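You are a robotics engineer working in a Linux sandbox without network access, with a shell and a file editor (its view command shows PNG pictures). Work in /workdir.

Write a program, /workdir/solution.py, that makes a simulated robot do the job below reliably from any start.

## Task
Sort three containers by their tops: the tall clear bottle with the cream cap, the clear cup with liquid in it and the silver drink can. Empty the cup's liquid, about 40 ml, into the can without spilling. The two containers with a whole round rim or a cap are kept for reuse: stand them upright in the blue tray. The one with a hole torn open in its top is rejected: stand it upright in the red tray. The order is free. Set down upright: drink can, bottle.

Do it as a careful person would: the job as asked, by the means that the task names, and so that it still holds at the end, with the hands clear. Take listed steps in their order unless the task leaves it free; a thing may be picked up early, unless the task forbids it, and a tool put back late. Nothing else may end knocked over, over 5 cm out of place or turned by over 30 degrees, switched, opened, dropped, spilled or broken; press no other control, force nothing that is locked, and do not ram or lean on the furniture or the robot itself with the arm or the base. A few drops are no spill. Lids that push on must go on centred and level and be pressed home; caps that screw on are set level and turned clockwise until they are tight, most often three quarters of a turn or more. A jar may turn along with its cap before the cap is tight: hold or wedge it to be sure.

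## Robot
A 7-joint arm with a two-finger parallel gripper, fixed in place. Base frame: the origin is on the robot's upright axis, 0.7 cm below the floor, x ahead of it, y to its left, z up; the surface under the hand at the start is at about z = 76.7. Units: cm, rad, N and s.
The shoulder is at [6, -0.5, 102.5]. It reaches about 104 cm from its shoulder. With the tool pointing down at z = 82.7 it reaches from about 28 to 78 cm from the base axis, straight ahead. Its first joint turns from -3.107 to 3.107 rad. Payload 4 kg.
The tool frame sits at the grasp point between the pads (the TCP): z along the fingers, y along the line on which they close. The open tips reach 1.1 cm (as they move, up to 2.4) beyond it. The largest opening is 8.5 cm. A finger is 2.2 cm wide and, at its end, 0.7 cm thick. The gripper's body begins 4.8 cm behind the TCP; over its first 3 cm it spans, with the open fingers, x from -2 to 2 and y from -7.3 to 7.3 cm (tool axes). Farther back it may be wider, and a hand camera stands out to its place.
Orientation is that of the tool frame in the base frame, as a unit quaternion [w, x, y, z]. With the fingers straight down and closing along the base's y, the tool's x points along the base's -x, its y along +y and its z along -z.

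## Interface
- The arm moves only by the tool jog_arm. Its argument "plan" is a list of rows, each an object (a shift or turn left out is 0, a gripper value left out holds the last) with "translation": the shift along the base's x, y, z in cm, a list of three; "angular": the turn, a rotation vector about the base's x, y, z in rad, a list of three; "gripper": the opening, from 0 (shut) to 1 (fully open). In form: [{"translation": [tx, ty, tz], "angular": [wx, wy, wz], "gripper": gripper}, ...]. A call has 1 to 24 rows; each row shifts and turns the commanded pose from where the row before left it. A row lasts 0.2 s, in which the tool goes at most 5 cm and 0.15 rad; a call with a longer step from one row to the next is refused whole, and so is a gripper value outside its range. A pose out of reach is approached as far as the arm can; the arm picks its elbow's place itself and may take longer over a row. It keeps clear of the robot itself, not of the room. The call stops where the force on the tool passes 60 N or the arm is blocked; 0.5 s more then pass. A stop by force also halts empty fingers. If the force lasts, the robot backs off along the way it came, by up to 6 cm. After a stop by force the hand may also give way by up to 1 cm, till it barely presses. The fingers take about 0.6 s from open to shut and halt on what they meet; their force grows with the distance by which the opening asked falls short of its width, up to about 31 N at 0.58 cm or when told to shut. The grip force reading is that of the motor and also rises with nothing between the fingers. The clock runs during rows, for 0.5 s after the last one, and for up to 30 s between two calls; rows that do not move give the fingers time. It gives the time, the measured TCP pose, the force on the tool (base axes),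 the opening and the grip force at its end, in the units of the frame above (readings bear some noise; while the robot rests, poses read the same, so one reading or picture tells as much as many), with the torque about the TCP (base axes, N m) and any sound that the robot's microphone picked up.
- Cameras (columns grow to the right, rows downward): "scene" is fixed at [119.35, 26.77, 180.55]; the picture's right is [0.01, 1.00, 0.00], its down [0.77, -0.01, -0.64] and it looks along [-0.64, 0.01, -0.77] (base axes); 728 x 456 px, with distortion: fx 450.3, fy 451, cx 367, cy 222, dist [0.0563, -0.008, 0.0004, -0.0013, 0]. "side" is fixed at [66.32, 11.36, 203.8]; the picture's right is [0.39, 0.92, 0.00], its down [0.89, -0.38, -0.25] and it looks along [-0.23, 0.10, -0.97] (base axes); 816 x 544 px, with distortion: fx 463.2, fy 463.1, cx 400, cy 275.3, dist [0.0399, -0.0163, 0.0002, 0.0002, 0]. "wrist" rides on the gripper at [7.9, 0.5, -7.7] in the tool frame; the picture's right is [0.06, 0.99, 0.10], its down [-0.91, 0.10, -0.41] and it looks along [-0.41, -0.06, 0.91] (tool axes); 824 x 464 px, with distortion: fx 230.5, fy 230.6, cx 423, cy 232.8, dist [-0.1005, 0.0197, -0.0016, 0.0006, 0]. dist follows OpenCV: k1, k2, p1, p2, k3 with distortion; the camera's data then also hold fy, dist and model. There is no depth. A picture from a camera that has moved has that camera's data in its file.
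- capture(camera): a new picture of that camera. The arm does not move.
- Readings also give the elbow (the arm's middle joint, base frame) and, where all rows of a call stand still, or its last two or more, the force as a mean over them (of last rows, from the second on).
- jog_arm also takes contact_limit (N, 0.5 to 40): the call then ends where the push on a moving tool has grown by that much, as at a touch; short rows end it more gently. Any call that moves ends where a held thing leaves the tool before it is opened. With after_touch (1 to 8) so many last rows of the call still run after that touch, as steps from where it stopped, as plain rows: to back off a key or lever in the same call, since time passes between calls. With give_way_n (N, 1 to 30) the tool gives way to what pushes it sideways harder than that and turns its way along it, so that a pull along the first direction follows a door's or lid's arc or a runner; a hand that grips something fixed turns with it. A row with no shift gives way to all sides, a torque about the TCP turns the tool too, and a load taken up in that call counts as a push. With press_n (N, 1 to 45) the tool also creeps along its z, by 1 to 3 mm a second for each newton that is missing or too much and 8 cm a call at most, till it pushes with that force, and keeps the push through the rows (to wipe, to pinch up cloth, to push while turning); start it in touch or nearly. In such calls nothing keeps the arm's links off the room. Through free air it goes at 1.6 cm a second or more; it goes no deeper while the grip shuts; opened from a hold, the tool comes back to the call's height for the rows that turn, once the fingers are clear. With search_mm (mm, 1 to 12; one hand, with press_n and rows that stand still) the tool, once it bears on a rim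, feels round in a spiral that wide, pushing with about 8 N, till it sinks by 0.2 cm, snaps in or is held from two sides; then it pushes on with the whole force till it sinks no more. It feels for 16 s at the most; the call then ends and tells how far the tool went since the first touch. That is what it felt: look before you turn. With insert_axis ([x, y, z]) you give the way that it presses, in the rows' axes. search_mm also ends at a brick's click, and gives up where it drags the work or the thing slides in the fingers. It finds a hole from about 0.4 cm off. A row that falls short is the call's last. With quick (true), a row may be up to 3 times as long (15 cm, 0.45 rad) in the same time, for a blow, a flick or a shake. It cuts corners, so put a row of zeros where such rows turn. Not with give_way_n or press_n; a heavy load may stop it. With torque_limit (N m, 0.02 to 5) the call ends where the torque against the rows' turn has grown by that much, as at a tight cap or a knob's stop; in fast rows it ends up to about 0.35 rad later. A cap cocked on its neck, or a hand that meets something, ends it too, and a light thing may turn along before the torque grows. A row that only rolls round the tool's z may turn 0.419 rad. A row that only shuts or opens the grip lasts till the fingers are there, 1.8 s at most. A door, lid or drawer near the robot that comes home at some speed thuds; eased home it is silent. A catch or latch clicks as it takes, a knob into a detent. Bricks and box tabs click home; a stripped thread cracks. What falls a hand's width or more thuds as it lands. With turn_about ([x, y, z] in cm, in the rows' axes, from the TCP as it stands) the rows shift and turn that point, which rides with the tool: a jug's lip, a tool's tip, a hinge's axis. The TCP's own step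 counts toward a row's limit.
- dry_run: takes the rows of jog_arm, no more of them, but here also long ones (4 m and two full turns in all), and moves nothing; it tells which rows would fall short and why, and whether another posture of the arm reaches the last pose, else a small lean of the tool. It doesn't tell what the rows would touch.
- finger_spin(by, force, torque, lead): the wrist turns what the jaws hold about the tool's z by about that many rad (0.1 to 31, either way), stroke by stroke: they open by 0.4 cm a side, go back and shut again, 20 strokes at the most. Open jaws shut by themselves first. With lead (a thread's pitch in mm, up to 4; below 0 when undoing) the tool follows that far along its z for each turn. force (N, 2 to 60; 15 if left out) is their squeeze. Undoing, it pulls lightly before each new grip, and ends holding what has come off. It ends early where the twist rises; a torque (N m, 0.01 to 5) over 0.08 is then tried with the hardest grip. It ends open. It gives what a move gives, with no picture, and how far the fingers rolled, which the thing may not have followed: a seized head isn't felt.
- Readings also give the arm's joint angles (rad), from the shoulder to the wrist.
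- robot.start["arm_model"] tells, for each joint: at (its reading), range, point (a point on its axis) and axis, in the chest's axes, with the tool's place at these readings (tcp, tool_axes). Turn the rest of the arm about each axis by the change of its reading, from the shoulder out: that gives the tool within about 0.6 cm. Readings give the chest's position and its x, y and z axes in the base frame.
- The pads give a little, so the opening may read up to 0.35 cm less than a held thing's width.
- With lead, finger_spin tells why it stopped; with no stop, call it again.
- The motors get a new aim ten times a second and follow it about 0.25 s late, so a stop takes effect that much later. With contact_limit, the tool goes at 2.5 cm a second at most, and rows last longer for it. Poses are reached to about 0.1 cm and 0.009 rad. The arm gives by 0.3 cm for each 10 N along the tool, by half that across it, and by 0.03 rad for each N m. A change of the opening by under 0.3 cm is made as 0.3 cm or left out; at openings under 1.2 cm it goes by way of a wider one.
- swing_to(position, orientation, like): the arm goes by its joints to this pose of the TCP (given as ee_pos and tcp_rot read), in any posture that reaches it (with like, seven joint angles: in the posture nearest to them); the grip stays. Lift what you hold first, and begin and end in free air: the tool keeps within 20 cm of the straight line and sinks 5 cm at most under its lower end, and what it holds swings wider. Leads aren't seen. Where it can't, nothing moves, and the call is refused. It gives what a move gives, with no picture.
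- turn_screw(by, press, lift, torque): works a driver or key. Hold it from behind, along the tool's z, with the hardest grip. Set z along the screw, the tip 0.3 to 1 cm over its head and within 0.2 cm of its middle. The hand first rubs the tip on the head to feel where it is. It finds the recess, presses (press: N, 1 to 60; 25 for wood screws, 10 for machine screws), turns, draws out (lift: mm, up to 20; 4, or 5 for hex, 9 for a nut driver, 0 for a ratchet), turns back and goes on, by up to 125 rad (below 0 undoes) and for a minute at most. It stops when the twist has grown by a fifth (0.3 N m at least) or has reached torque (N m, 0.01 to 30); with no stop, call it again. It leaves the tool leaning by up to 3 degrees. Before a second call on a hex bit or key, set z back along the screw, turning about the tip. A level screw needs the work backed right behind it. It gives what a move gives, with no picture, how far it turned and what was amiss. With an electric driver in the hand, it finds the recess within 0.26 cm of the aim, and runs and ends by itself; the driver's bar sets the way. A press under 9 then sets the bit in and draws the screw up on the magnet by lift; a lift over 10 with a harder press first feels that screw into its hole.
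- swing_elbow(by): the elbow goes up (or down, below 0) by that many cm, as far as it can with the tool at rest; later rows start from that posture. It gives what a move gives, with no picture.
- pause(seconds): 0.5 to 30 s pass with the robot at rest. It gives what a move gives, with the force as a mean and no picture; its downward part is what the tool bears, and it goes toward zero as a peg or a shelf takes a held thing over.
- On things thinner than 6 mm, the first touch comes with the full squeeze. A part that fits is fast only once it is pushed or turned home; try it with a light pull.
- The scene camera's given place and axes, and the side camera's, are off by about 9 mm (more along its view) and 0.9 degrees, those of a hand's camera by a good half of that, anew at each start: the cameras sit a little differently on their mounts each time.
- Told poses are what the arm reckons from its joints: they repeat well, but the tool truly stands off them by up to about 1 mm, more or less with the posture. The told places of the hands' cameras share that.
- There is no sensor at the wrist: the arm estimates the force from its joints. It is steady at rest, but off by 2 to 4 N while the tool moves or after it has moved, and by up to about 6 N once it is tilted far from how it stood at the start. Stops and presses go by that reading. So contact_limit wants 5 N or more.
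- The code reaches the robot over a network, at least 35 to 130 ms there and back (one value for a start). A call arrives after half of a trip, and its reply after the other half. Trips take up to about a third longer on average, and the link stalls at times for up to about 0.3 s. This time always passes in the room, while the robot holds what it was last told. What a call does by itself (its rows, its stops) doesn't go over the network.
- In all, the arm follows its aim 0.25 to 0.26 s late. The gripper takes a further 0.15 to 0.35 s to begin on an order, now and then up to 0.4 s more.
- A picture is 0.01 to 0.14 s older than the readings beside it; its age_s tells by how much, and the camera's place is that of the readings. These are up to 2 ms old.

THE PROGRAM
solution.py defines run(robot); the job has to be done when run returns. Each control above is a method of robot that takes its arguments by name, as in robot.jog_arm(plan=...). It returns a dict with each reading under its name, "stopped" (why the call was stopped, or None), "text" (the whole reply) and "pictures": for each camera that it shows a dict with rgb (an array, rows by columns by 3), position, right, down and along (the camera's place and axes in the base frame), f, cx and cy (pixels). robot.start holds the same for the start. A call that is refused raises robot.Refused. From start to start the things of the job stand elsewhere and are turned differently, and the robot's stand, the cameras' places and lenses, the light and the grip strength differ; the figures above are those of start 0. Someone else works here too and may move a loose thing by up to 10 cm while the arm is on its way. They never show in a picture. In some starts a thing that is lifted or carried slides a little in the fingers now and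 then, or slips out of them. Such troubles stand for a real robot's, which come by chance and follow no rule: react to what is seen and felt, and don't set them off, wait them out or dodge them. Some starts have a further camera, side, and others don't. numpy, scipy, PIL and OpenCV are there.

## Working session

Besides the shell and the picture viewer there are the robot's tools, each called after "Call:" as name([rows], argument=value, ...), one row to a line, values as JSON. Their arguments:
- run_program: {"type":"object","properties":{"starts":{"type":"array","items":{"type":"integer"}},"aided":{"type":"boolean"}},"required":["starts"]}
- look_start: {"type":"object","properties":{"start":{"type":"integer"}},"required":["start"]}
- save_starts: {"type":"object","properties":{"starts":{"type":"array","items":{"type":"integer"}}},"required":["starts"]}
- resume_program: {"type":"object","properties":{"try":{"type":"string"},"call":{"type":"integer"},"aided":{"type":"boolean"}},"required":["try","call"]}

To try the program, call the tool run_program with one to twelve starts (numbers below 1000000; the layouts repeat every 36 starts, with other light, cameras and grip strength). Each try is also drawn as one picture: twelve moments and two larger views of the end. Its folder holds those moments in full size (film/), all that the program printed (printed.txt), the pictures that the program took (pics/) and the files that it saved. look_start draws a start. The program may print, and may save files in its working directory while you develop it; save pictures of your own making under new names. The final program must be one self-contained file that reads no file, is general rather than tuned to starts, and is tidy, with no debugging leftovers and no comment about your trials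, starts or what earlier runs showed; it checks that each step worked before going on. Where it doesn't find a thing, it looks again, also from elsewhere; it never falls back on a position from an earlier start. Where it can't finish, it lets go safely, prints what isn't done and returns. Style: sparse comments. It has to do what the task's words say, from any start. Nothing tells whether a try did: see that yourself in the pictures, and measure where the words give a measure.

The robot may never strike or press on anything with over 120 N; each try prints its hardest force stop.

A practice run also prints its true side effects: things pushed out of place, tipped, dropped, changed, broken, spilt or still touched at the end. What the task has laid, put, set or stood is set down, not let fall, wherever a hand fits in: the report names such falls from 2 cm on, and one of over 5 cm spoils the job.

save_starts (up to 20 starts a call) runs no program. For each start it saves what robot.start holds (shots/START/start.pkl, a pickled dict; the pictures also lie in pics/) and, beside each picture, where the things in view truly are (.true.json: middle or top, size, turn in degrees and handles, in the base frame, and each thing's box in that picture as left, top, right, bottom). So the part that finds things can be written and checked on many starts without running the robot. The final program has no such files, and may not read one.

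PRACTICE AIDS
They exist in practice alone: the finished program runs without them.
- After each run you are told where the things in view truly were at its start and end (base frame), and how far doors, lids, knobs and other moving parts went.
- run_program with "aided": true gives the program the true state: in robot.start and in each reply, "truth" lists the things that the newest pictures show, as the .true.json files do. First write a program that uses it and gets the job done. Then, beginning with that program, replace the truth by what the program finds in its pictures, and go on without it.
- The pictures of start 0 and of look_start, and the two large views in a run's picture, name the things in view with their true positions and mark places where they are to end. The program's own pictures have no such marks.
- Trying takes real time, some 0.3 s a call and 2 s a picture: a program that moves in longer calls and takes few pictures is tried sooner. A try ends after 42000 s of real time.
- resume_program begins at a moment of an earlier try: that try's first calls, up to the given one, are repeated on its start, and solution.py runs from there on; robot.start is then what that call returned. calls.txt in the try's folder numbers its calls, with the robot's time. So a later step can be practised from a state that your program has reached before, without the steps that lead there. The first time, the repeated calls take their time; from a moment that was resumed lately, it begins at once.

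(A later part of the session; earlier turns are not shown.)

```bash
cd /workdir && cat mk.sh && wc -l src/*.py && cat src/p0_head.py src/p1_kin.py
```

```text
cat src/p0_head.py src/p1_kin.py src/p2_vis.py src/p2b_find.py src/p3_job.py > lib.py
if [ "$1" = final ]; then cp lib.py solution.py; else cat lib.py src/dev.py > solution.py; fi
  171 src/aided_job.py
   71 src/dev.py
   96 src/p0_head.py
  219 src/p1_kin.py
  130 src/p2_vis.py
  158 src/p2b_find.py
  444 src/p3_job.py
 1289 total
"""Empty the cup into the can, then stand cup and bottle in the blue tray and the can in the red one.

Lengths are in cm; headings, pitches and tilts are in degrees.
"""
from contextlib import suppress
from dataclasses import dataclass, field, replace
from itertools import combinations, product

import cv2
import numpy as np
from scipy.optimize import least_squares
from scipy.sparse import coo_matrix
from scipy.sparse.csgraph import connected_components
from scipy.spatial.transform import Rotation

UP = np.array([0.0, 0.0, 1.0])


class Trouble(Exception):
    """A step did not work out."""


@dataclass(eq=False)
class Tray:
    """A tray, placed by the middle of its rim and the heading of its long side."""
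    name: str
    colour: tuple  # weights of log red, green and blue that set it off
    half: np.ndarray = field(default_factory=lambda: np.array([10.45, 7.2]))
    height: float = 4.0
    depth: float = 3.55
    top: np.ndarray = None
    heading: float = 0.0

    def outside(self, points):
        """Level distance beyond the rim; negative inside."""
        d = np.abs(((points - self.top) @ rot_z(np.radians(self.heading)))[..., :2]) - self.half
        return norm(np.maximum(d, 0)) + np.minimum(d.max(-1), 0)


@dataclass(eq=False)
class Thing:
    """An upright round container, placed by the middle of its top."""
    name: str
    tray: Tray
    rings: tuple  # (depth below the top, radius) of its round edges, the top first
    girth: float
    height: float
    seat: tuple  # its top when held: ahead of, beside and above the TCP
    width: float
    force: float
    pitches: tuple  # of the fingers, the best first
    top: np.ndarray = None

    @property
    def radius(self):
        return self.rings[0][1]

    def balls(self, top):
        return [np.r_[top - depth * UP, min(self.girth, self.radius + 0.4 * depth) + 0.2]
                for depth in np.arange(0.8, self.height - 2, 1.5)]


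def norm(v):
    return np.linalg.norm(v, axis=-1)


def unit(v):
    return v / np.maximum(norm(v), 1e-9)[..., None]


def wrap(degrees):
    return (degrees + 180) % 360 - 180


def level(heading):
    a = np.radians(heading)
    return np.stack([np.cos(a), np.sin(a), np.zeros_like(a)], -1)


def axis_turn(angle, i, j):
    m = np.zeros(np.shape(angle) + (3, 3))
    m[..., 3 - i - j, 3 - i - j] = 1
    m[..., i, i] = m[..., j, j] = np.cos(angle)
    m[..., j, i] = np.sin(angle)
    m[..., i, j] = -np.sin(angle)
    return m


def rot_z(angle):
    return axis_turn(angle, 0, 1)


def rot_y(angle):
    return axis_turn(angle, 2, 0)


# ---------------------------------------------------------------- the arm

SHOULDER = np.array([6.0, 0.0, 102.5])
UPPER_ARM, FOREARM, HAND = 42.08, 31.44, 30.95
JOINT_ENDS = np.array([3.054, 2.199, 3.054, 2.531, 3.054, 2.042, 3.054])
ELBOW_TWISTS = np.linspace(-1.05, 1.05, 15)
MAST = np.array([-7.0, 17.5])
CAMERA = np.array([7.9, 0.0, -7.8])
OPEN = 8.5
PAD_STIFFNESS = 55.0
HALF_ROLL = np.diag([-1.0, -1.0, 1.0])


def bearing(p):
    return np.degrees(np.arctan2(p[1] - SHOULDER[1], p[0] - SHOULDER[0]))


def tool(heading, pitch):
    """Tool axes for fingers that point `pitch` below the level and close level, the camera on top."""
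    return rot_z(np.radians(heading)) @ rot_y(np.radians(90.0 + pitch)) @ HALF_ROLL


def heading_of(R):
    return np.degrees(np.arctan2(R[..., 0, 1], -R[..., 1, 1]))


def forward(q):
    upper = rot_z(q[..., 0]) @ rot_y(q[..., 1])
    fore = upper @ rot_z(-q[..., 2]) @ rot_y(q[..., 3])
    hand = fore @ rot_z(-q[..., 4]) @ rot_y(q[..., 5]) @ rot_z(-q[..., 6]) @ HALF_ROLL
    return SHOULDER + UPPER_ARM * upper[..., 2] + FOREARM * fore[..., 2] + HAND * hand[..., 2], hand


def postures(poses):
    """Joint angles and their strain for each pose, over the elbow twists and both bends of the wrist."""
    p, R = (np.array(x)[:, None] for x in zip(*poses))
    wrist = p - HAND * R[..., 2] - SHOULDER
    span, out = norm(wrist), np.maximum(norm(wrist[..., :2]), 1e-6)
    q4 = np.arccos(np.clip((span ** 2 - UPPER_ARM ** 2 - FOREARM ** 2) / (2 * UPPER_ARM * FOREARM), -1, 1))
    q3 = np.tile(ELBOW_TWISTS, 2)
    bend = np.repeat([1, -1], len(ELBOW_TWISTS))
    skew = np.arcsin(np.clip(FOREARM * np.sin(q4) * np.sin(q3) / out, -1, 1))
    q1 = np.arctan2(wrist[..., 1], wrist[..., 0]) + skew
    q2 = (np.arctan2(out * np.cos(skew), wrist[..., 2])
          - np.arctan2(FOREARM * np.sin(q4) * np.cos(q3), UPPER_ARM + FOREARM * np.cos(q4)))
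    upper = rot_z(q1) @ rot_y(q2)
    m = np.swapaxes(upper @ rot_z(-q3) @ rot_y(q4), -1, -2) @ R @ HALF_ROLL
    q5 = -np.arctan2(bend * m[..., 1, 2], bend * m[..., 0, 2])
    q6 = bend * np.arccos(np.clip(m[..., 2, 2], -1, 1))
    q7 = -np.arctan2(bend * m[..., 2, 1], -bend * m[..., 2, 0])
    q = np.stack(np.broadcast_arrays(q1, q2, q3, q4, q5, q6, q7), -1)

    margin = JOINT_ENDS - np.abs(q)
    margin[..., 3] = np.minimum(2 * margin[..., 3], q4 - 0.2)
    elbow = SHOULDER + UPPER_ARM * upper[..., 2]
    strain = (3 * (np.maximum(0, 1 - margin / 0.6) ** 2).sum(-1) + 0.5 * q3 ** 2
              + np.maximum(0, 1 - np.abs(q6) / 0.35) + np.maximum(0, 2 - out / 10))
    barred = ((margin.min(-1) < 0.1) | (np.abs(skew) > 1.1) | (out < 10) | (elbow[..., 2] < SHOULDER[2] + 3)
              | (norm(elbow[..., :2] - MAST) < 12) | (norm(wrist[..., :2] + SHOULDER[:2] - MAST) < 14))
    return q, np.where(barred, np.inf, strain)


@dataclass(eq=False)
class Station:
    """Poses that the arm can run through in one posture."""
    poses: list
    joints: np.ndarray
    cost: float
    heading: float
    pitch: float


def stations(poses, cost, heading, pitch):
    if not np.isfinite(cost):
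        return []
    q, strain = postures(poses)
    jump = np.abs(np.diff(q, axis=0)).max((0, 2), initial=0)
    total = np.where(jump < 1.0, cost + strain.max(0) + jump, np.inf)
    best = total.reshape(-1, 5).argmin(1) + np.arange(0, len(total), 5)
    return [Station(poses, q[:, k], total[k], heading, pitch) for k in best if np.isfinite(total[k])]


def swing_cost(q0, q1, laden):
    cost = 0.15 * np.abs(q1 - q0).sum(-1)
    if not laden:
        return cost
    upright = forward(q0)[1][..., 2, :]
    cosine = np.min([(forward(q0 + s * (q1 - q0))[1][..., 2, :] * upright).sum(-1) for s in (0.25, 0.5, 0.75)], 0)
    lean = np.degrees(np.arccos(np.clip(cosine, -1, 1)))
    return np.where(lean < 30, cost + lean / 15, np.inf)


def rank(q, stages, laden):
    """The first stage's stations from which a held thing can go on through the later stages, best first."""
    if not all(stages):
        return []
    ahead = np.array([s.cost for s in stages[-1]])
    for here, there in zip(stages[-2::-1], stages[:0:-1]):
        entries, pitches = np.array([s.joints[0] for s in there]), np.array([s.pitch for s in there])
        ahead = np.array([s.cost + np.min(swing_cost(s.joints[0], entries[pitches == s.pitch], True)
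                                          + ahead[pitches == s.pitch], initial=np.inf) for s in here])
    ahead = ahead + swing_cost(q, np.array([s.joints[0] for s in stages[0]]), laden)
    return [stages[0][k] for k in np.argsort(ahead) if np.isfinite(ahead[k])]


def hand_balls(opening):
    """Balls (x, y, z, radius) in the tool frame that cover fingers, gripper, camera and wrist."""
    h = opening / 2
    finger = [(h + 0.35, z, 0.45) for z in (2.1 - 0.27 * h, 0.3, -0.7, -1.8)]
    finger += [(h + 1.0, -3.2, 1.0), (0.6 * h + 3.2, -5.0, 1.4), (0.4 * h + 4.1, -7.0, 1.5), (3.8, -9.0, 2.2)]
    balls = [(x, side * y, z, r) for y, z, r in finger for x in (-0.7, 0.7) for side in (-1, 1)]
    balls += [(x, y, -5.9, 1.1) for x in (-1, 1) for y in (-3, -1, 1, 3)]
    balls += [(0, 0, -12, 4.2), (0, 0, -17, 4.8), (0, 0, -22, 5), (0, 0, -27, 5.2), (0, 0, -32, 6),
              (7.9, 0, -8.7, 2.2), (5.5, 2.5, -18, 2.5), (5.5, -2.5, -18, 2.5)]
    return np.array(balls)


class Arm:
    """The robot's controls; keeps the commanded pose, on which the rows build."""

    def __init__(self, robot):
        self.robot = robot
        self.reading = robot.start
        self.p, self.R = self.measured()
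        self.opening = OPEN

    @property
    def joints(self):
        return np.array(self.reading["joint angles"])

    @property
    def squeeze(self):
        return self.reading["grip_force"]

    @property
    def slipped(self):
        return "left the tool" in (self.reading["stopped"] or "")

    def measured(self):
        w, x, y, z = self.reading["tcp_rot"]
        return np.array(self.reading["ee_pos"], float), Rotation.from_quat([x, y, z, w]).as_matrix()

    def arrived(self, p, R):
        at, axes = self.measured()
        there = (not self.reading["stopped"] and norm(at - p) < 0.5
                 and Rotation.from_matrix(R @ axes.T).magnitude() < 0.04)
        self.p, self.R = (p, R) if there else (at, axes)
        return there

    def rows(self, poses):
        before = [(self.p, self.R)] + poses[:-1]
        return [{"translation": (p - p0).tolist(), "angular": Rotation.from_matrix(R @ R0.T).as_rotvec().tolist()}
                for (p0, R0), (p, R) in zip(before, poses)]

    def reaches(self, poses):
        return not poses or "fall short" not in self.robot.dry_run(plan=self.rows(poses))["text"]

    def follow(self, poses, **options):
        for k in range(0, len(poses), 24):
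            part = poses[k:k + 24]
            self.reading = self.robot.jog_arm(plan=self.rows(part), **options)
            if not self.arrived(*part[-1]):
                return False
        return True

    def line(self, p, R, step, arc=0.0):
        """Poses that ease in and out on the way to a pose, straight or bent by `arc` rad round the shoulder."""
        shift = SHOULDER + rot_z(-arc) @ (p - SHOULDER) - self.p
        turn = Rotation.from_matrix(rot_z(-arc) @ R @ self.R.T).as_rotvec()
        count = int(max((norm(shift) + 80 * abs(arc)) / step, (norm(turn) + abs(arc)) / 0.09)) + 2
        shares = (1 - np.cos(np.linspace(0, np.pi, count + 1)[1:])) / 2
        return [(SHOULDER + rot_z(s * arc) @ (self.p + s * shift - SHOULDER),
                 rot_z(s * arc) @ Rotation.from_rotvec(s * turn).as_matrix() @ self.R) for s in shares]

    def move(self, p, R=None, step=1.5, **options):
        return self.follow(self.line(p, self.R if R is None else R, step), **options)

    def sweep(self, p, R):
        poses = self.line(p, R, 2.8, np.radians(wrap(bearing(p) - bearing(self.p))))
        return self.reaches(poses[::-(len(poses) // 24 + 1)][::-1]) and self.follow(poses)

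    def swing(self, p, R, q, pitch=None, splits=3):
        """Go by the joints, in legs short enough to hold the height and, with `pitch`, a held thing upright."""
        shares = np.array([[0.25], [0.5], [0.75]])
        way, axes = forward(self.joints + shares * (q - self.joints))
        off = way - (self.p + shares * (p - self.p))
        leans = pitch is not None and (axes[:, 2] @ R[2]).min() < np.cos(np.radians(7))
        if splits and (leans or off[:, 2].min() < -1.5 or norm(off).max() > 12):
            via = way[1] - off[1, 2] * UP, axes[1] if pitch is None else tool(heading_of(axes[1]), pitch)
            (choices,), (strain,) = postures([via])
            gap = np.where(np.isfinite(strain), norm(choices - (self.joints + q) / 2), np.inf)
            if gap.min() < 1.2:
                return (self.swing(*via, choices[gap.argmin()], pitch, splits - 1)
                        and self.swing(p, R, q, pitch, splits - 1))
        x, y, z, w = Rotation.from_matrix(R).as_quat().tolist()
        try:
            self.reading = self.robot.swing_to(position=p.tolist(), orientation=[w, x, y, z], like=q.tolist())
        except self.robot.Refused:
            return self.sweep(p, R)
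        return self.arrived(p, R)

    def grip(self, opening):
        self.opening = float(np.clip(opening, 0, OPEN))
        self.reading = self.robot.jog_arm(plan=[{"gripper": self.opening / OPEN}, {}, {}])

    def clasp(self, width, force):
        """Close on a thing of about that width until it is held with about that force."""
        opening = width - force / PAD_STIFFNESS
        for _ in range(5):
            self.grip(width + 0.5)
            self.grip(opening)
            if self.squeeze > min(0.6 * force, 12):
                return self.reading["grip_width"] < width + 0.5
            opening -= min(0.15, (force - self.squeeze) / PAD_STIFFNESS)
        return False

    def rest(self, seconds=0.5):
        self.reading = self.robot.pause(seconds=seconds)
```

```bash
cd /workdir && cat src/p3_job.py
```

```text
# ---------------------------------------------------------------- the job

# Camera places (bearing, distance from the shoulder, height over the bench) with the hand's turn and pitch.
SURVEY = [(-90, 42, 50, 40, 70), (-70, 44, 36, 70, 30), (-50, 45, 50, -50, 90), (-15, 42, 34, 55, 62),
          (5, 52, 40, 0, 100), (25, 42, 52, -50, 60), (45, 45, 36, -75, 25), (65, 44, 48, 30, 80),
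          (50, 68, 50, -25, 42), (22, 68, 48, 20, 42), (-6, 68, 50, -15, 42), (-34, 68, 48, 20, 42),
          (-62, 68, 50, -20, 42), (-90, 68, 48, 20, 42)]
LOOK_TILT, FULL_TILT = 38, 102


class Job:
    def __init__(self, robot):
        self.robot, self.arm = robot, Arm(robot)
        self.trays = blue, red = Tray("blue tray", (-1, 0.5, 0.5)), Tray("red tray", (1, -1, 0))
        self.cup = Thing("cup", blue, rings=((0, 3.47), (5.9, 2.75), (4.3, 2.97)), girth=3.5, height=6.05,
                         seat=(-0.45, 0, 2.15), width=6.85, force=35, pitches=(48, 40, 56))
        self.can = Thing("can", red, rings=((0, 2.6),), girth=2.9, height=14.6,
                         seat=(0, 0, 3.25), width=5.47, force=10, pitches=(58, 35, 45, 72, 88))
        self.bottle = Thing("bottle", blue, rings=((0, 1.61),), girth=3.4, height=18.05,
                            seat=(0, 0, 1.4), width=3.2, force=35, pitches=(45, 15, 25, 35, 55, 70))
        self.things = self.cup, self.can, self.bottle
        self.mount = np.zeros(6)
        self.bench = 76.0
        self.surveys = 0
        self.hole = None
        self.emptied = False
        self.held = self.pitch = self.seat = None

    # ------------------------------------------------------------ planning

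    def others(self, *but):
        return [item for item in self.things + self.trays
                if item.top is not None and item is not self.held and item not in but]

    def crowding(self, poses, opening, *but):
        """A cost for how near the hand comes to anything; infinite where it might touch."""
        balls = hand_balls(opening)
        points = np.array([p + balls[:, :3] @ R.T for p, R in poses])
        gaps = [points[..., 2] - self.bench + 1,
                norm(points[..., :2] - SHOULDER[:2]) - 6 + np.maximum(0, points[..., 2] - SHOULDER[2] - 10)]
        for item in self.others(*but):
            aside = (np.abs(item.outside(points) + 0.25) - 0.3 if item in self.trays
                     else norm(points[..., :2] - item.top[:2]) - item.girth)
            gaps.append(np.hypot(np.maximum(aside, 0), np.maximum(points[..., 2] - item.top[2], 0)))
        gap = (np.min(gaps, 0) - balls[:, 3]).min()
        return np.inf if gap < 0.25 else 2 * max(0, 1 / gap - 0.5)

    def carry_height(self, thing):
        tallest = max([self.bench + 14] + [item.top[2] for item in self.others(thing)])
        return tallest + 2.5 + thing.height - thing.seat[2]

    def drops(self, thing, top, back=0):
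        """Stations that come from `back` behind and then straight down to hold the thing with its top at `top`."""
        seat, pitches = (self.seat, [self.pitch]) if self.held else (thing.seat, thing.pitches)
        found = []
        for pitch, turn in product(pitches, range(-130, 131, 10)):
            heading = bearing(top) + turn
            low = top - rot_z(np.radians(heading)) @ seat
            high = np.r_[low[:2], self.carry_height(thing)]
            way = [high - s * back * level(heading) for s in (1, 0.5)] + list(np.linspace(high, low, 9))
            poses = [(p, tool(heading, pitch)) for p in way]
            cost = self.crowding(poses, OPEN, thing) + (turn / 110) ** 4 + abs(pitch - thing.pitches[0]) / 30
            found += stations(poses, cost, heading, pitch)
        return found

    def places(self, thing):
        tray, found = thing.tray, []
        shared = sum(other.tray is tray for other in self.things) > 1
        for shift in (-4.6, 4.6) if shared else (0,):
            top = tray.top + shift * level(tray.heading) + (thing.height - tray.depth) * UP
            if all(norm((other.top - top)[:2]) > other.girth + thing.girth + 0.4
                   for other in self.others(thing, *self.trays)):
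                found += self.drops(thing, top, back=18)
        return found

    def pour_pose(self, heading, pitch, seat, tilt, gap=0.8):
        """The hand's pose with the cup's lip over the hole and its wall `gap` from the can."""
        can, cup, ahead = self.can, self.cup, level(heading)
        aim = 0.8 * self.hole - 0.35 * ahead
        inset = aim @ ahead + np.sqrt(can.girth ** 2 - norm(np.cross(aim, ahead)) ** 2)
        wall = np.radians(max(0, 84 - tilt))
        rise = min(inset * np.tan(wall) + gap / np.cos(wall), (cup.height + 1) * np.sin(wall) + gap)
        lip = rot_z(np.radians(heading)) @ rot_y(np.radians(tilt)) @ np.add(seat, [cup.radius, 0, 0])
        return can.top + aim + rise * UP - lip, tool(heading, pitch + tilt)

    def pours(self):
        cup, found = self.cup, []
        for pitch, turn in product([self.pitch] if self.held else cup.pitches, range(-150, 151, 10)):
            heading = bearing(self.can.top) + turn
            behind = np.r_[(self.can.top - 13 * level(heading))[:2], self.carry_height(cup)]
            poses = [(behind, tool(heading, pitch))]
            poses += [self.pour_pose(heading, pitch, cup.seat, tilt) for tilt in np.linspace(10, FULL_TILT, 7)]
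            far_hole = 1 + unit(self.hole) @ level(heading)
            found += stations(poses, self.crowding(poses, cup.width, cup) + 0.7 * far_hole, heading, pitch)
        return found

    def outlooks(self, item):
        """Stations with two places from which the camera sees the item."""
        far = norm((item.top - SHOULDER)[:2]) > 62
        pitch = self.pitch or (40 if far else 70)
        size = 12 if item in self.trays else 4
        back = size + 14 if self.held else 8 if far else 2
        found = []
        for turn in range(-120, 121, 20):
            heading, poses = bearing(item.top) + turn, []
            for side in (-1, 1):
                R = tool(heading - 12 * side, pitch)
                p = item.top - back * level(heading) + 6 * side * level(heading + 90) + (18 + size) * UP - R @ CAMERA
                p[2] = self.carry_height(self.held) if self.held else max(p[2], self.bench + 24)
                poses.append((p, R))
            found += stations(poses, self.crowding(poses, OPEN), heading, pitch)
        return found

    # ------------------------------------------------------------ moving

    def check_hold(self):
        """Tighten a grip that has gone slack; trouble if the fingers are empty."""
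        thing, arm = self.held, self.arm
        if thing and arm.squeeze < 0.25 * thing.force:
            arm.grip(arm.opening - 0.31)
            if arm.squeeze < 2.5:
                self.held = self.pitch = None
                thing.top = np.r_[arm.p[:2], thing.top[2]]
                raise Trouble(f"the {thing.name} slipped out of the fingers")

    def go(self, move, *args, **options):
        """Make a move, and take it up again where it ended only because the load shifted."""
        for _ in range(3):
            there = move(*args, **options)
            slipped = self.arm.slipped
            self.check_hold()
            if there:
                return
            if not slipped:
                break
        raise Trouble("the arm was stopped on its way")

    def enter(self, choices, *later):
        """Go to the best station among `choices`, with an eye to the stations that follow."""
        arm, laden = self.arm, self.held is not None
        for _ in range(10):
            ranked = rank(arm.joints, [choices, *later], laden) or rank(arm.joints, [choices], laden)
            if not ranked:
                break
            station = ranked[0]
            there = arm.swing(*station.poses[0], station.joints[0], self.pitch)
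            blocked = arm.reading["stopped"] and not arm.slipped
            self.check_hold()
            if there and arm.reaches(station.poses[1:]):
                return station
            if blocked:
                break
            choices = [choice for choice in choices if choice is not station]
        raise Trouble("the arm found no way there")

    def rise(self):
        arm = self.arm
        if self.held:
            self.go(arm.move, np.r_[arm.p[:2], self.carry_height(self.held)], tool(heading_of(arm.R), self.pitch))
        else:
            arm.move(np.r_[arm.p[:2], max(arm.p[2] + 3, self.bench + 27)])

    # ------------------------------------------------------------ looking

    def look(self):
        self.arm.rest()
        picture = self.robot.capture(camera="wrist")["pictures"]["wrist"]
        p, R = self.arm.measured()
        hidden = [np.r_[p + R @ ball[:3], ball[3] + 0.25]
                  for ball in hand_balls(self.arm.reading["grip_width"]) if ball[2] > -8]
        if self.held:
            turn = R @ tool(0, self.pitch).T
            hidden += [np.r_[p + turn @ ball[:3], ball[3]] for ball in self.held.balls(self.seat)]
        return View(picture, hidden, self.mount)

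    def see_tray(self, tray, views, middle, reach):
        standing = [ball for thing in self.others(*self.trays) for ball in thing.balls(thing.top)]
        found = find_tray(tray, [replace(view, hidden=view.hidden + standing) for view in views], middle, reach)
        if found:
            tray.top, tray.heading, tray.half = found.top, found.heading, found.half
        return found is not None

    def see_seat(self, view):
        """Measure how the held thing sits in the fingers; gives the view in the axes of the upright hand."""
        p, R = self.arm.measured()
        turn = tool(0, self.pitch) @ R.T
        upright = {key: turn @ view.picture[key] for key in ("right", "down", "along")}
        view = View({**view.picture, **upright, "position": turn @ (view.picture["position"] - p)}, [], self.mount)
        seat = find_seat(self.held, view, self.seat)
        if seat is None:
            raise Trouble(f"the {self.held.name} sits askew in the fingers")
        self.seat = seat
        return view

    def inspect(self, item):
        """Find a thing or tray anew around its last place; its place is None afterwards if it is not there."""
        station = self.enter(self.outlooks(item))
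        views = [self.look()]
        self.go(self.arm.move, *station.poses[1])
        views.append(self.look())
        if item in self.trays:
            if not self.see_tray(item, views, item.top, 14):
                item.top = None
            return views
        before, item.top = item.top, None
        for top in sightings(item, views, np.r_[before[:2], self.bench], 14, 0.54):
            if abs(top[2] - before[2]) < 0.6:
                top = fit_ring(views, np.r_[top[:2], before[2]], item.radius, (0.001, 0.3))
            if item is self.can:
                self.hole = find_hole(views, top)
            if item is not self.can or self.hole is not None or self.emptied:
                item.top = top
                break
        return views

    def look_for(self, item):
        self.inspect(item)
        if item.top is None:
            raise Trouble(f"the {item.name} is no longer where it stood")

    def recalibrate(self, views):
        """Correct the camera's mount, then find the trays and with them the bench's height."""
        self.mount = calibrate(views)
        views = [replace(view, mount=self.mount) for view in views]
        for tray in self.trays:
            if not self.see_tray(tray, views, np.array([30, 0, self.bench + tray.height]), 80):
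                tray.top = None
        self.bench = np.mean([tray.top[2] - tray.height for tray in self.others(*self.things)] or self.bench)
        return views

    def survey(self):
        """Look over the whole bench, each time from other places, and find trays and containers."""
        twist = (0, 14, -14)[self.surveys]
        self.surveys += 1
        views = [self.look()]
        for way, out, height, turn, pitch in SURVEY:
            heading = way + twist + turn
            R = tool(heading, pitch)
            p = np.r_[(SHOULDER + out * level(way + twist))[:2], self.bench + height] - R @ CAMERA
            with suppress(Trouble):
                self.enter(stations([(p, R)], 0, heading, pitch))
                views.append(self.look())
        for thing in self.things:
            thing.top = None
        views = self.recalibrate(views)
        close = []
        for thing in reversed(self.things):
            for top in sightings(thing, views, np.array([38, -5, self.bench]), 85, 0.38)[:3]:
                thing.top = top
                if self.outlooks(thing):
                    close += self.inspect(thing)
                else:
                    thing.top = None
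                if thing.top is not None:
                    break
        views = self.recalibrate(views + close)
        for thing in self.others(*self.trays):
            thing.top = fit_ring(views, thing.top, thing.radius, (1, 0.3))

    # ------------------------------------------------------------ handling

    def approach(self, thing):
        """Bring the open fingers round the thing, looking at it on the way down; None if it is not there."""
        arm = self.arm
        later = [self.pours()] if thing is self.cup and not self.emptied else []
        station = self.enter(self.drops(thing, thing.top), *later, self.places(thing))
        offset = station.poses[-1][0] - thing.top
        for rise, step in ((thing.seat[2] + 3.5, 1.5), (0, 0.6)):
            top = spot_thing(thing, self.look(), thing.top, 1.2)
            if top is None or not arm.move(top + offset + rise * UP, step=step, contact_limit=10):
                arm.move(station.poses[0][0])
                return None
            thing.top = top
        return station

    def pick(self, thing):
        for _ in range(3):
            station = self.approach(thing)
            if station and self.arm.clasp(thing.width, thing.force):
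                self.held, self.pitch, self.seat = thing, station.pitch, np.array(thing.seat)
                self.go(self.arm.move, self.arm.p + 2 * UP, step=0.5)
                self.rise()
                return
            self.arm.grip(OPEN)
            self.rise()
            self.look_for(thing)
        raise Trouble(f"the {thing.name} could not be gripped")

    def tip(self, heading, tilt, rate, gap=0.8):
        """Tilt the cup about its lip to `tilt`, by `rate` degrees a row."""
        arm = self.arm
        now = np.degrees(np.arctan2(-arm.R[2, 2], arm.R[:, 2] @ level(heading))) - self.pitch
        off = arm.p - self.pour_pose(heading, self.pitch, self.seat, now, gap)[0]
        poses = []
        for s in np.linspace(0, 1, int(max(abs(tilt - now) / rate, norm(off) / 0.4)) + 2)[1:]:
            p, R = self.pour_pose(heading, self.pitch, self.seat, now + s * (tilt - now), gap)
            poses.append((p + (1 - s) ** 2 * off, R))
        return arm.follow(poses)

    def line_up(self):
        """Bring the cup over the can, tilted just short of pouring; None if the can is not there."""
        station = self.enter(self.pours(), self.places(self.cup))
        for close in (False, True):
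            view = self.look()
            self.see_seat(view)
            top = spot_thing(self.can, view, self.can.top, 1.5)
            if top is None:
                self.go(self.arm.move, *station.poses[0])
                return None
            self.can.top = top
            if not close:
                self.go(self.arm.move, *self.pour_pose(station.heading, self.pitch, self.seat, LOOK_TILT, 1.8), step=0.7)
        return station

    def pour(self):
        cup = self.cup
        for _ in range(3):
            station = self.line_up()
            if station is None:
                self.look_for(self.can)
                continue
            self.go(self.tip, station.heading, 45, 1.5)
            self.go(self.tip, station.heading, 90, 1.95)
            self.go(self.tip, station.heading, FULL_TILT, 2.5)
            self.arm.rest(2)
            self.go(self.tip, station.heading, LOOK_TILT, 4, gap=1.8)
            self.go(self.arm.move, *station.poses[0])
            view = self.see_seat(self.look())
            if best_place(cup.rings[2:], [view], self.seat, 0.4)[0] < 0.58:
                self.emptied, cup.rings = True, cup.rings[:2]
                return
        raise Trouble("the cup could not be emptied into the can")

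    def touch_down(self, low):
        """Lower the held thing towards the hand's place `low` until it bears on something; gives how far above."""
        arm = self.arm
        self.go(arm.move, low + 5 * UP, contact_limit=12)
        if arm.follow([(low + z * UP, arm.R) for z in np.r_[4.55:1.2:8j, 1:-1.6:16j]], contact_limit=6):
            raise Trouble(f"the {self.held.name} met nothing to stand on")
        return arm.p[2] - low[2]

    def release(self):
        thing, arm = self.held, self.arm
        arm.grip(thing.width + 0.5)
        arm.grip(OPEN)
        self.held = self.pitch = None
        self.rise()

    def stand(self, thing, top):
        """Let go of the thing and see whether it stands at `top`."""
        thing.top = top
        self.release()
        top = spot_thing(thing, self.look(), top, 2)
        if top is None:
            self.look_for(thing)
        else:
            thing.top = top

    def place(self, thing):
        tray, early = thing.tray, None
        for _ in range(5):
            before = tray.top + tray.half[0] * level(tray.heading), tray.top - tray.half[0] * level(tray.heading)
            station = self.enter(self.places(thing))
            view = self.look()
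            if not self.see_tray(tray, [view], tray.top, 12):
                self.look_for(tray)
            ends = tray.top + tray.half[0] * level(tray.heading + np.array([0, 180]))
            if max(norm(ends - end).min() for end in before) > 0.9:
                continue
            low = station.poses[-1][0]
            self.go(self.arm.move, *station.poses[2])
            above = self.touch_down(low)
            if above < 1.2 or (early is not None and above > early - 0.5):
                middle = low + rot_z(np.radians(station.heading)) @ self.seat
                return self.stand(thing, np.r_[middle[:2], tray.top[2] - tray.depth + thing.height])
            early = above
            self.rise()
        raise Trouble(f"the {thing.name} could not be stood in the {tray.name}")

    def let_go(self):
        """After trouble: stand a held thing where it came from, or else where the hand is, and clear the hand."""
        thing, arm = self.held, self.arm
        with suppress(Trouble):
            if thing:
                self.rise()
                station = self.enter(self.drops(thing, thing.top))
                self.touch_down(station.poses[-1][0])
                self.release()
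        if self.held:
            arm.move(np.r_[arm.p[:2], self.bench + thing.height - self.seat[2] - 1], step=0.4, contact_limit=7)
            self.release()
        arm.grip(OPEN)
        self.rise()

    # ------------------------------------------------------------ the whole

    def is_sorted(self, thing):
        return (thing.top is not None and thing.tray.top is not None and (self.emptied or thing is not self.cup)
                and thing.tray.outside(thing.top) < 1 - thing.girth)

    def sort(self, thing):
        pouring = thing is self.cup and not self.emptied
        for item in [thing, thing.tray] + [self.can] * pouring:
            if item.top is None:
                raise Trouble(f"the {item.name} was not found standing on the bench")
        self.pick(thing)
        if pouring:
            self.pour()
        self.place(thing)

    def check(self, thing):
        views = self.inspect(thing)
        self.see_tray(thing.tray, views, thing.tray.top, 12)

    def attempt(self, step, *args):
        try:
            step(*args)
        except (Trouble, self.robot.Refused) as trouble:
            print(f"Trouble: {trouble}.")
            self.let_go()

    def run(self):
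        for _ in range(2):
            for thing, _ in product(self.things, range(3)):
                if len(self.others()) < 5 and self.surveys < 3:
                    self.attempt(self.survey)
                if not self.is_sorted(thing):
                    self.attempt(self.sort, thing)
            for thing in filter(self.is_sorted, reversed(self.things)):
                self.attempt(self.check, thing)
            if all(map(self.is_sorted, self.things)):
                break
        self.rise()
        if not self.emptied:
            print("Not done: the cup has not been emptied into the can.")
        for thing in self.things:
            if not self.is_sorted(thing):
                print(f"Not done: the {thing.name} does not stand in the {thing.tray.name}.")


def run(robot):
    Job(robot).run()
```

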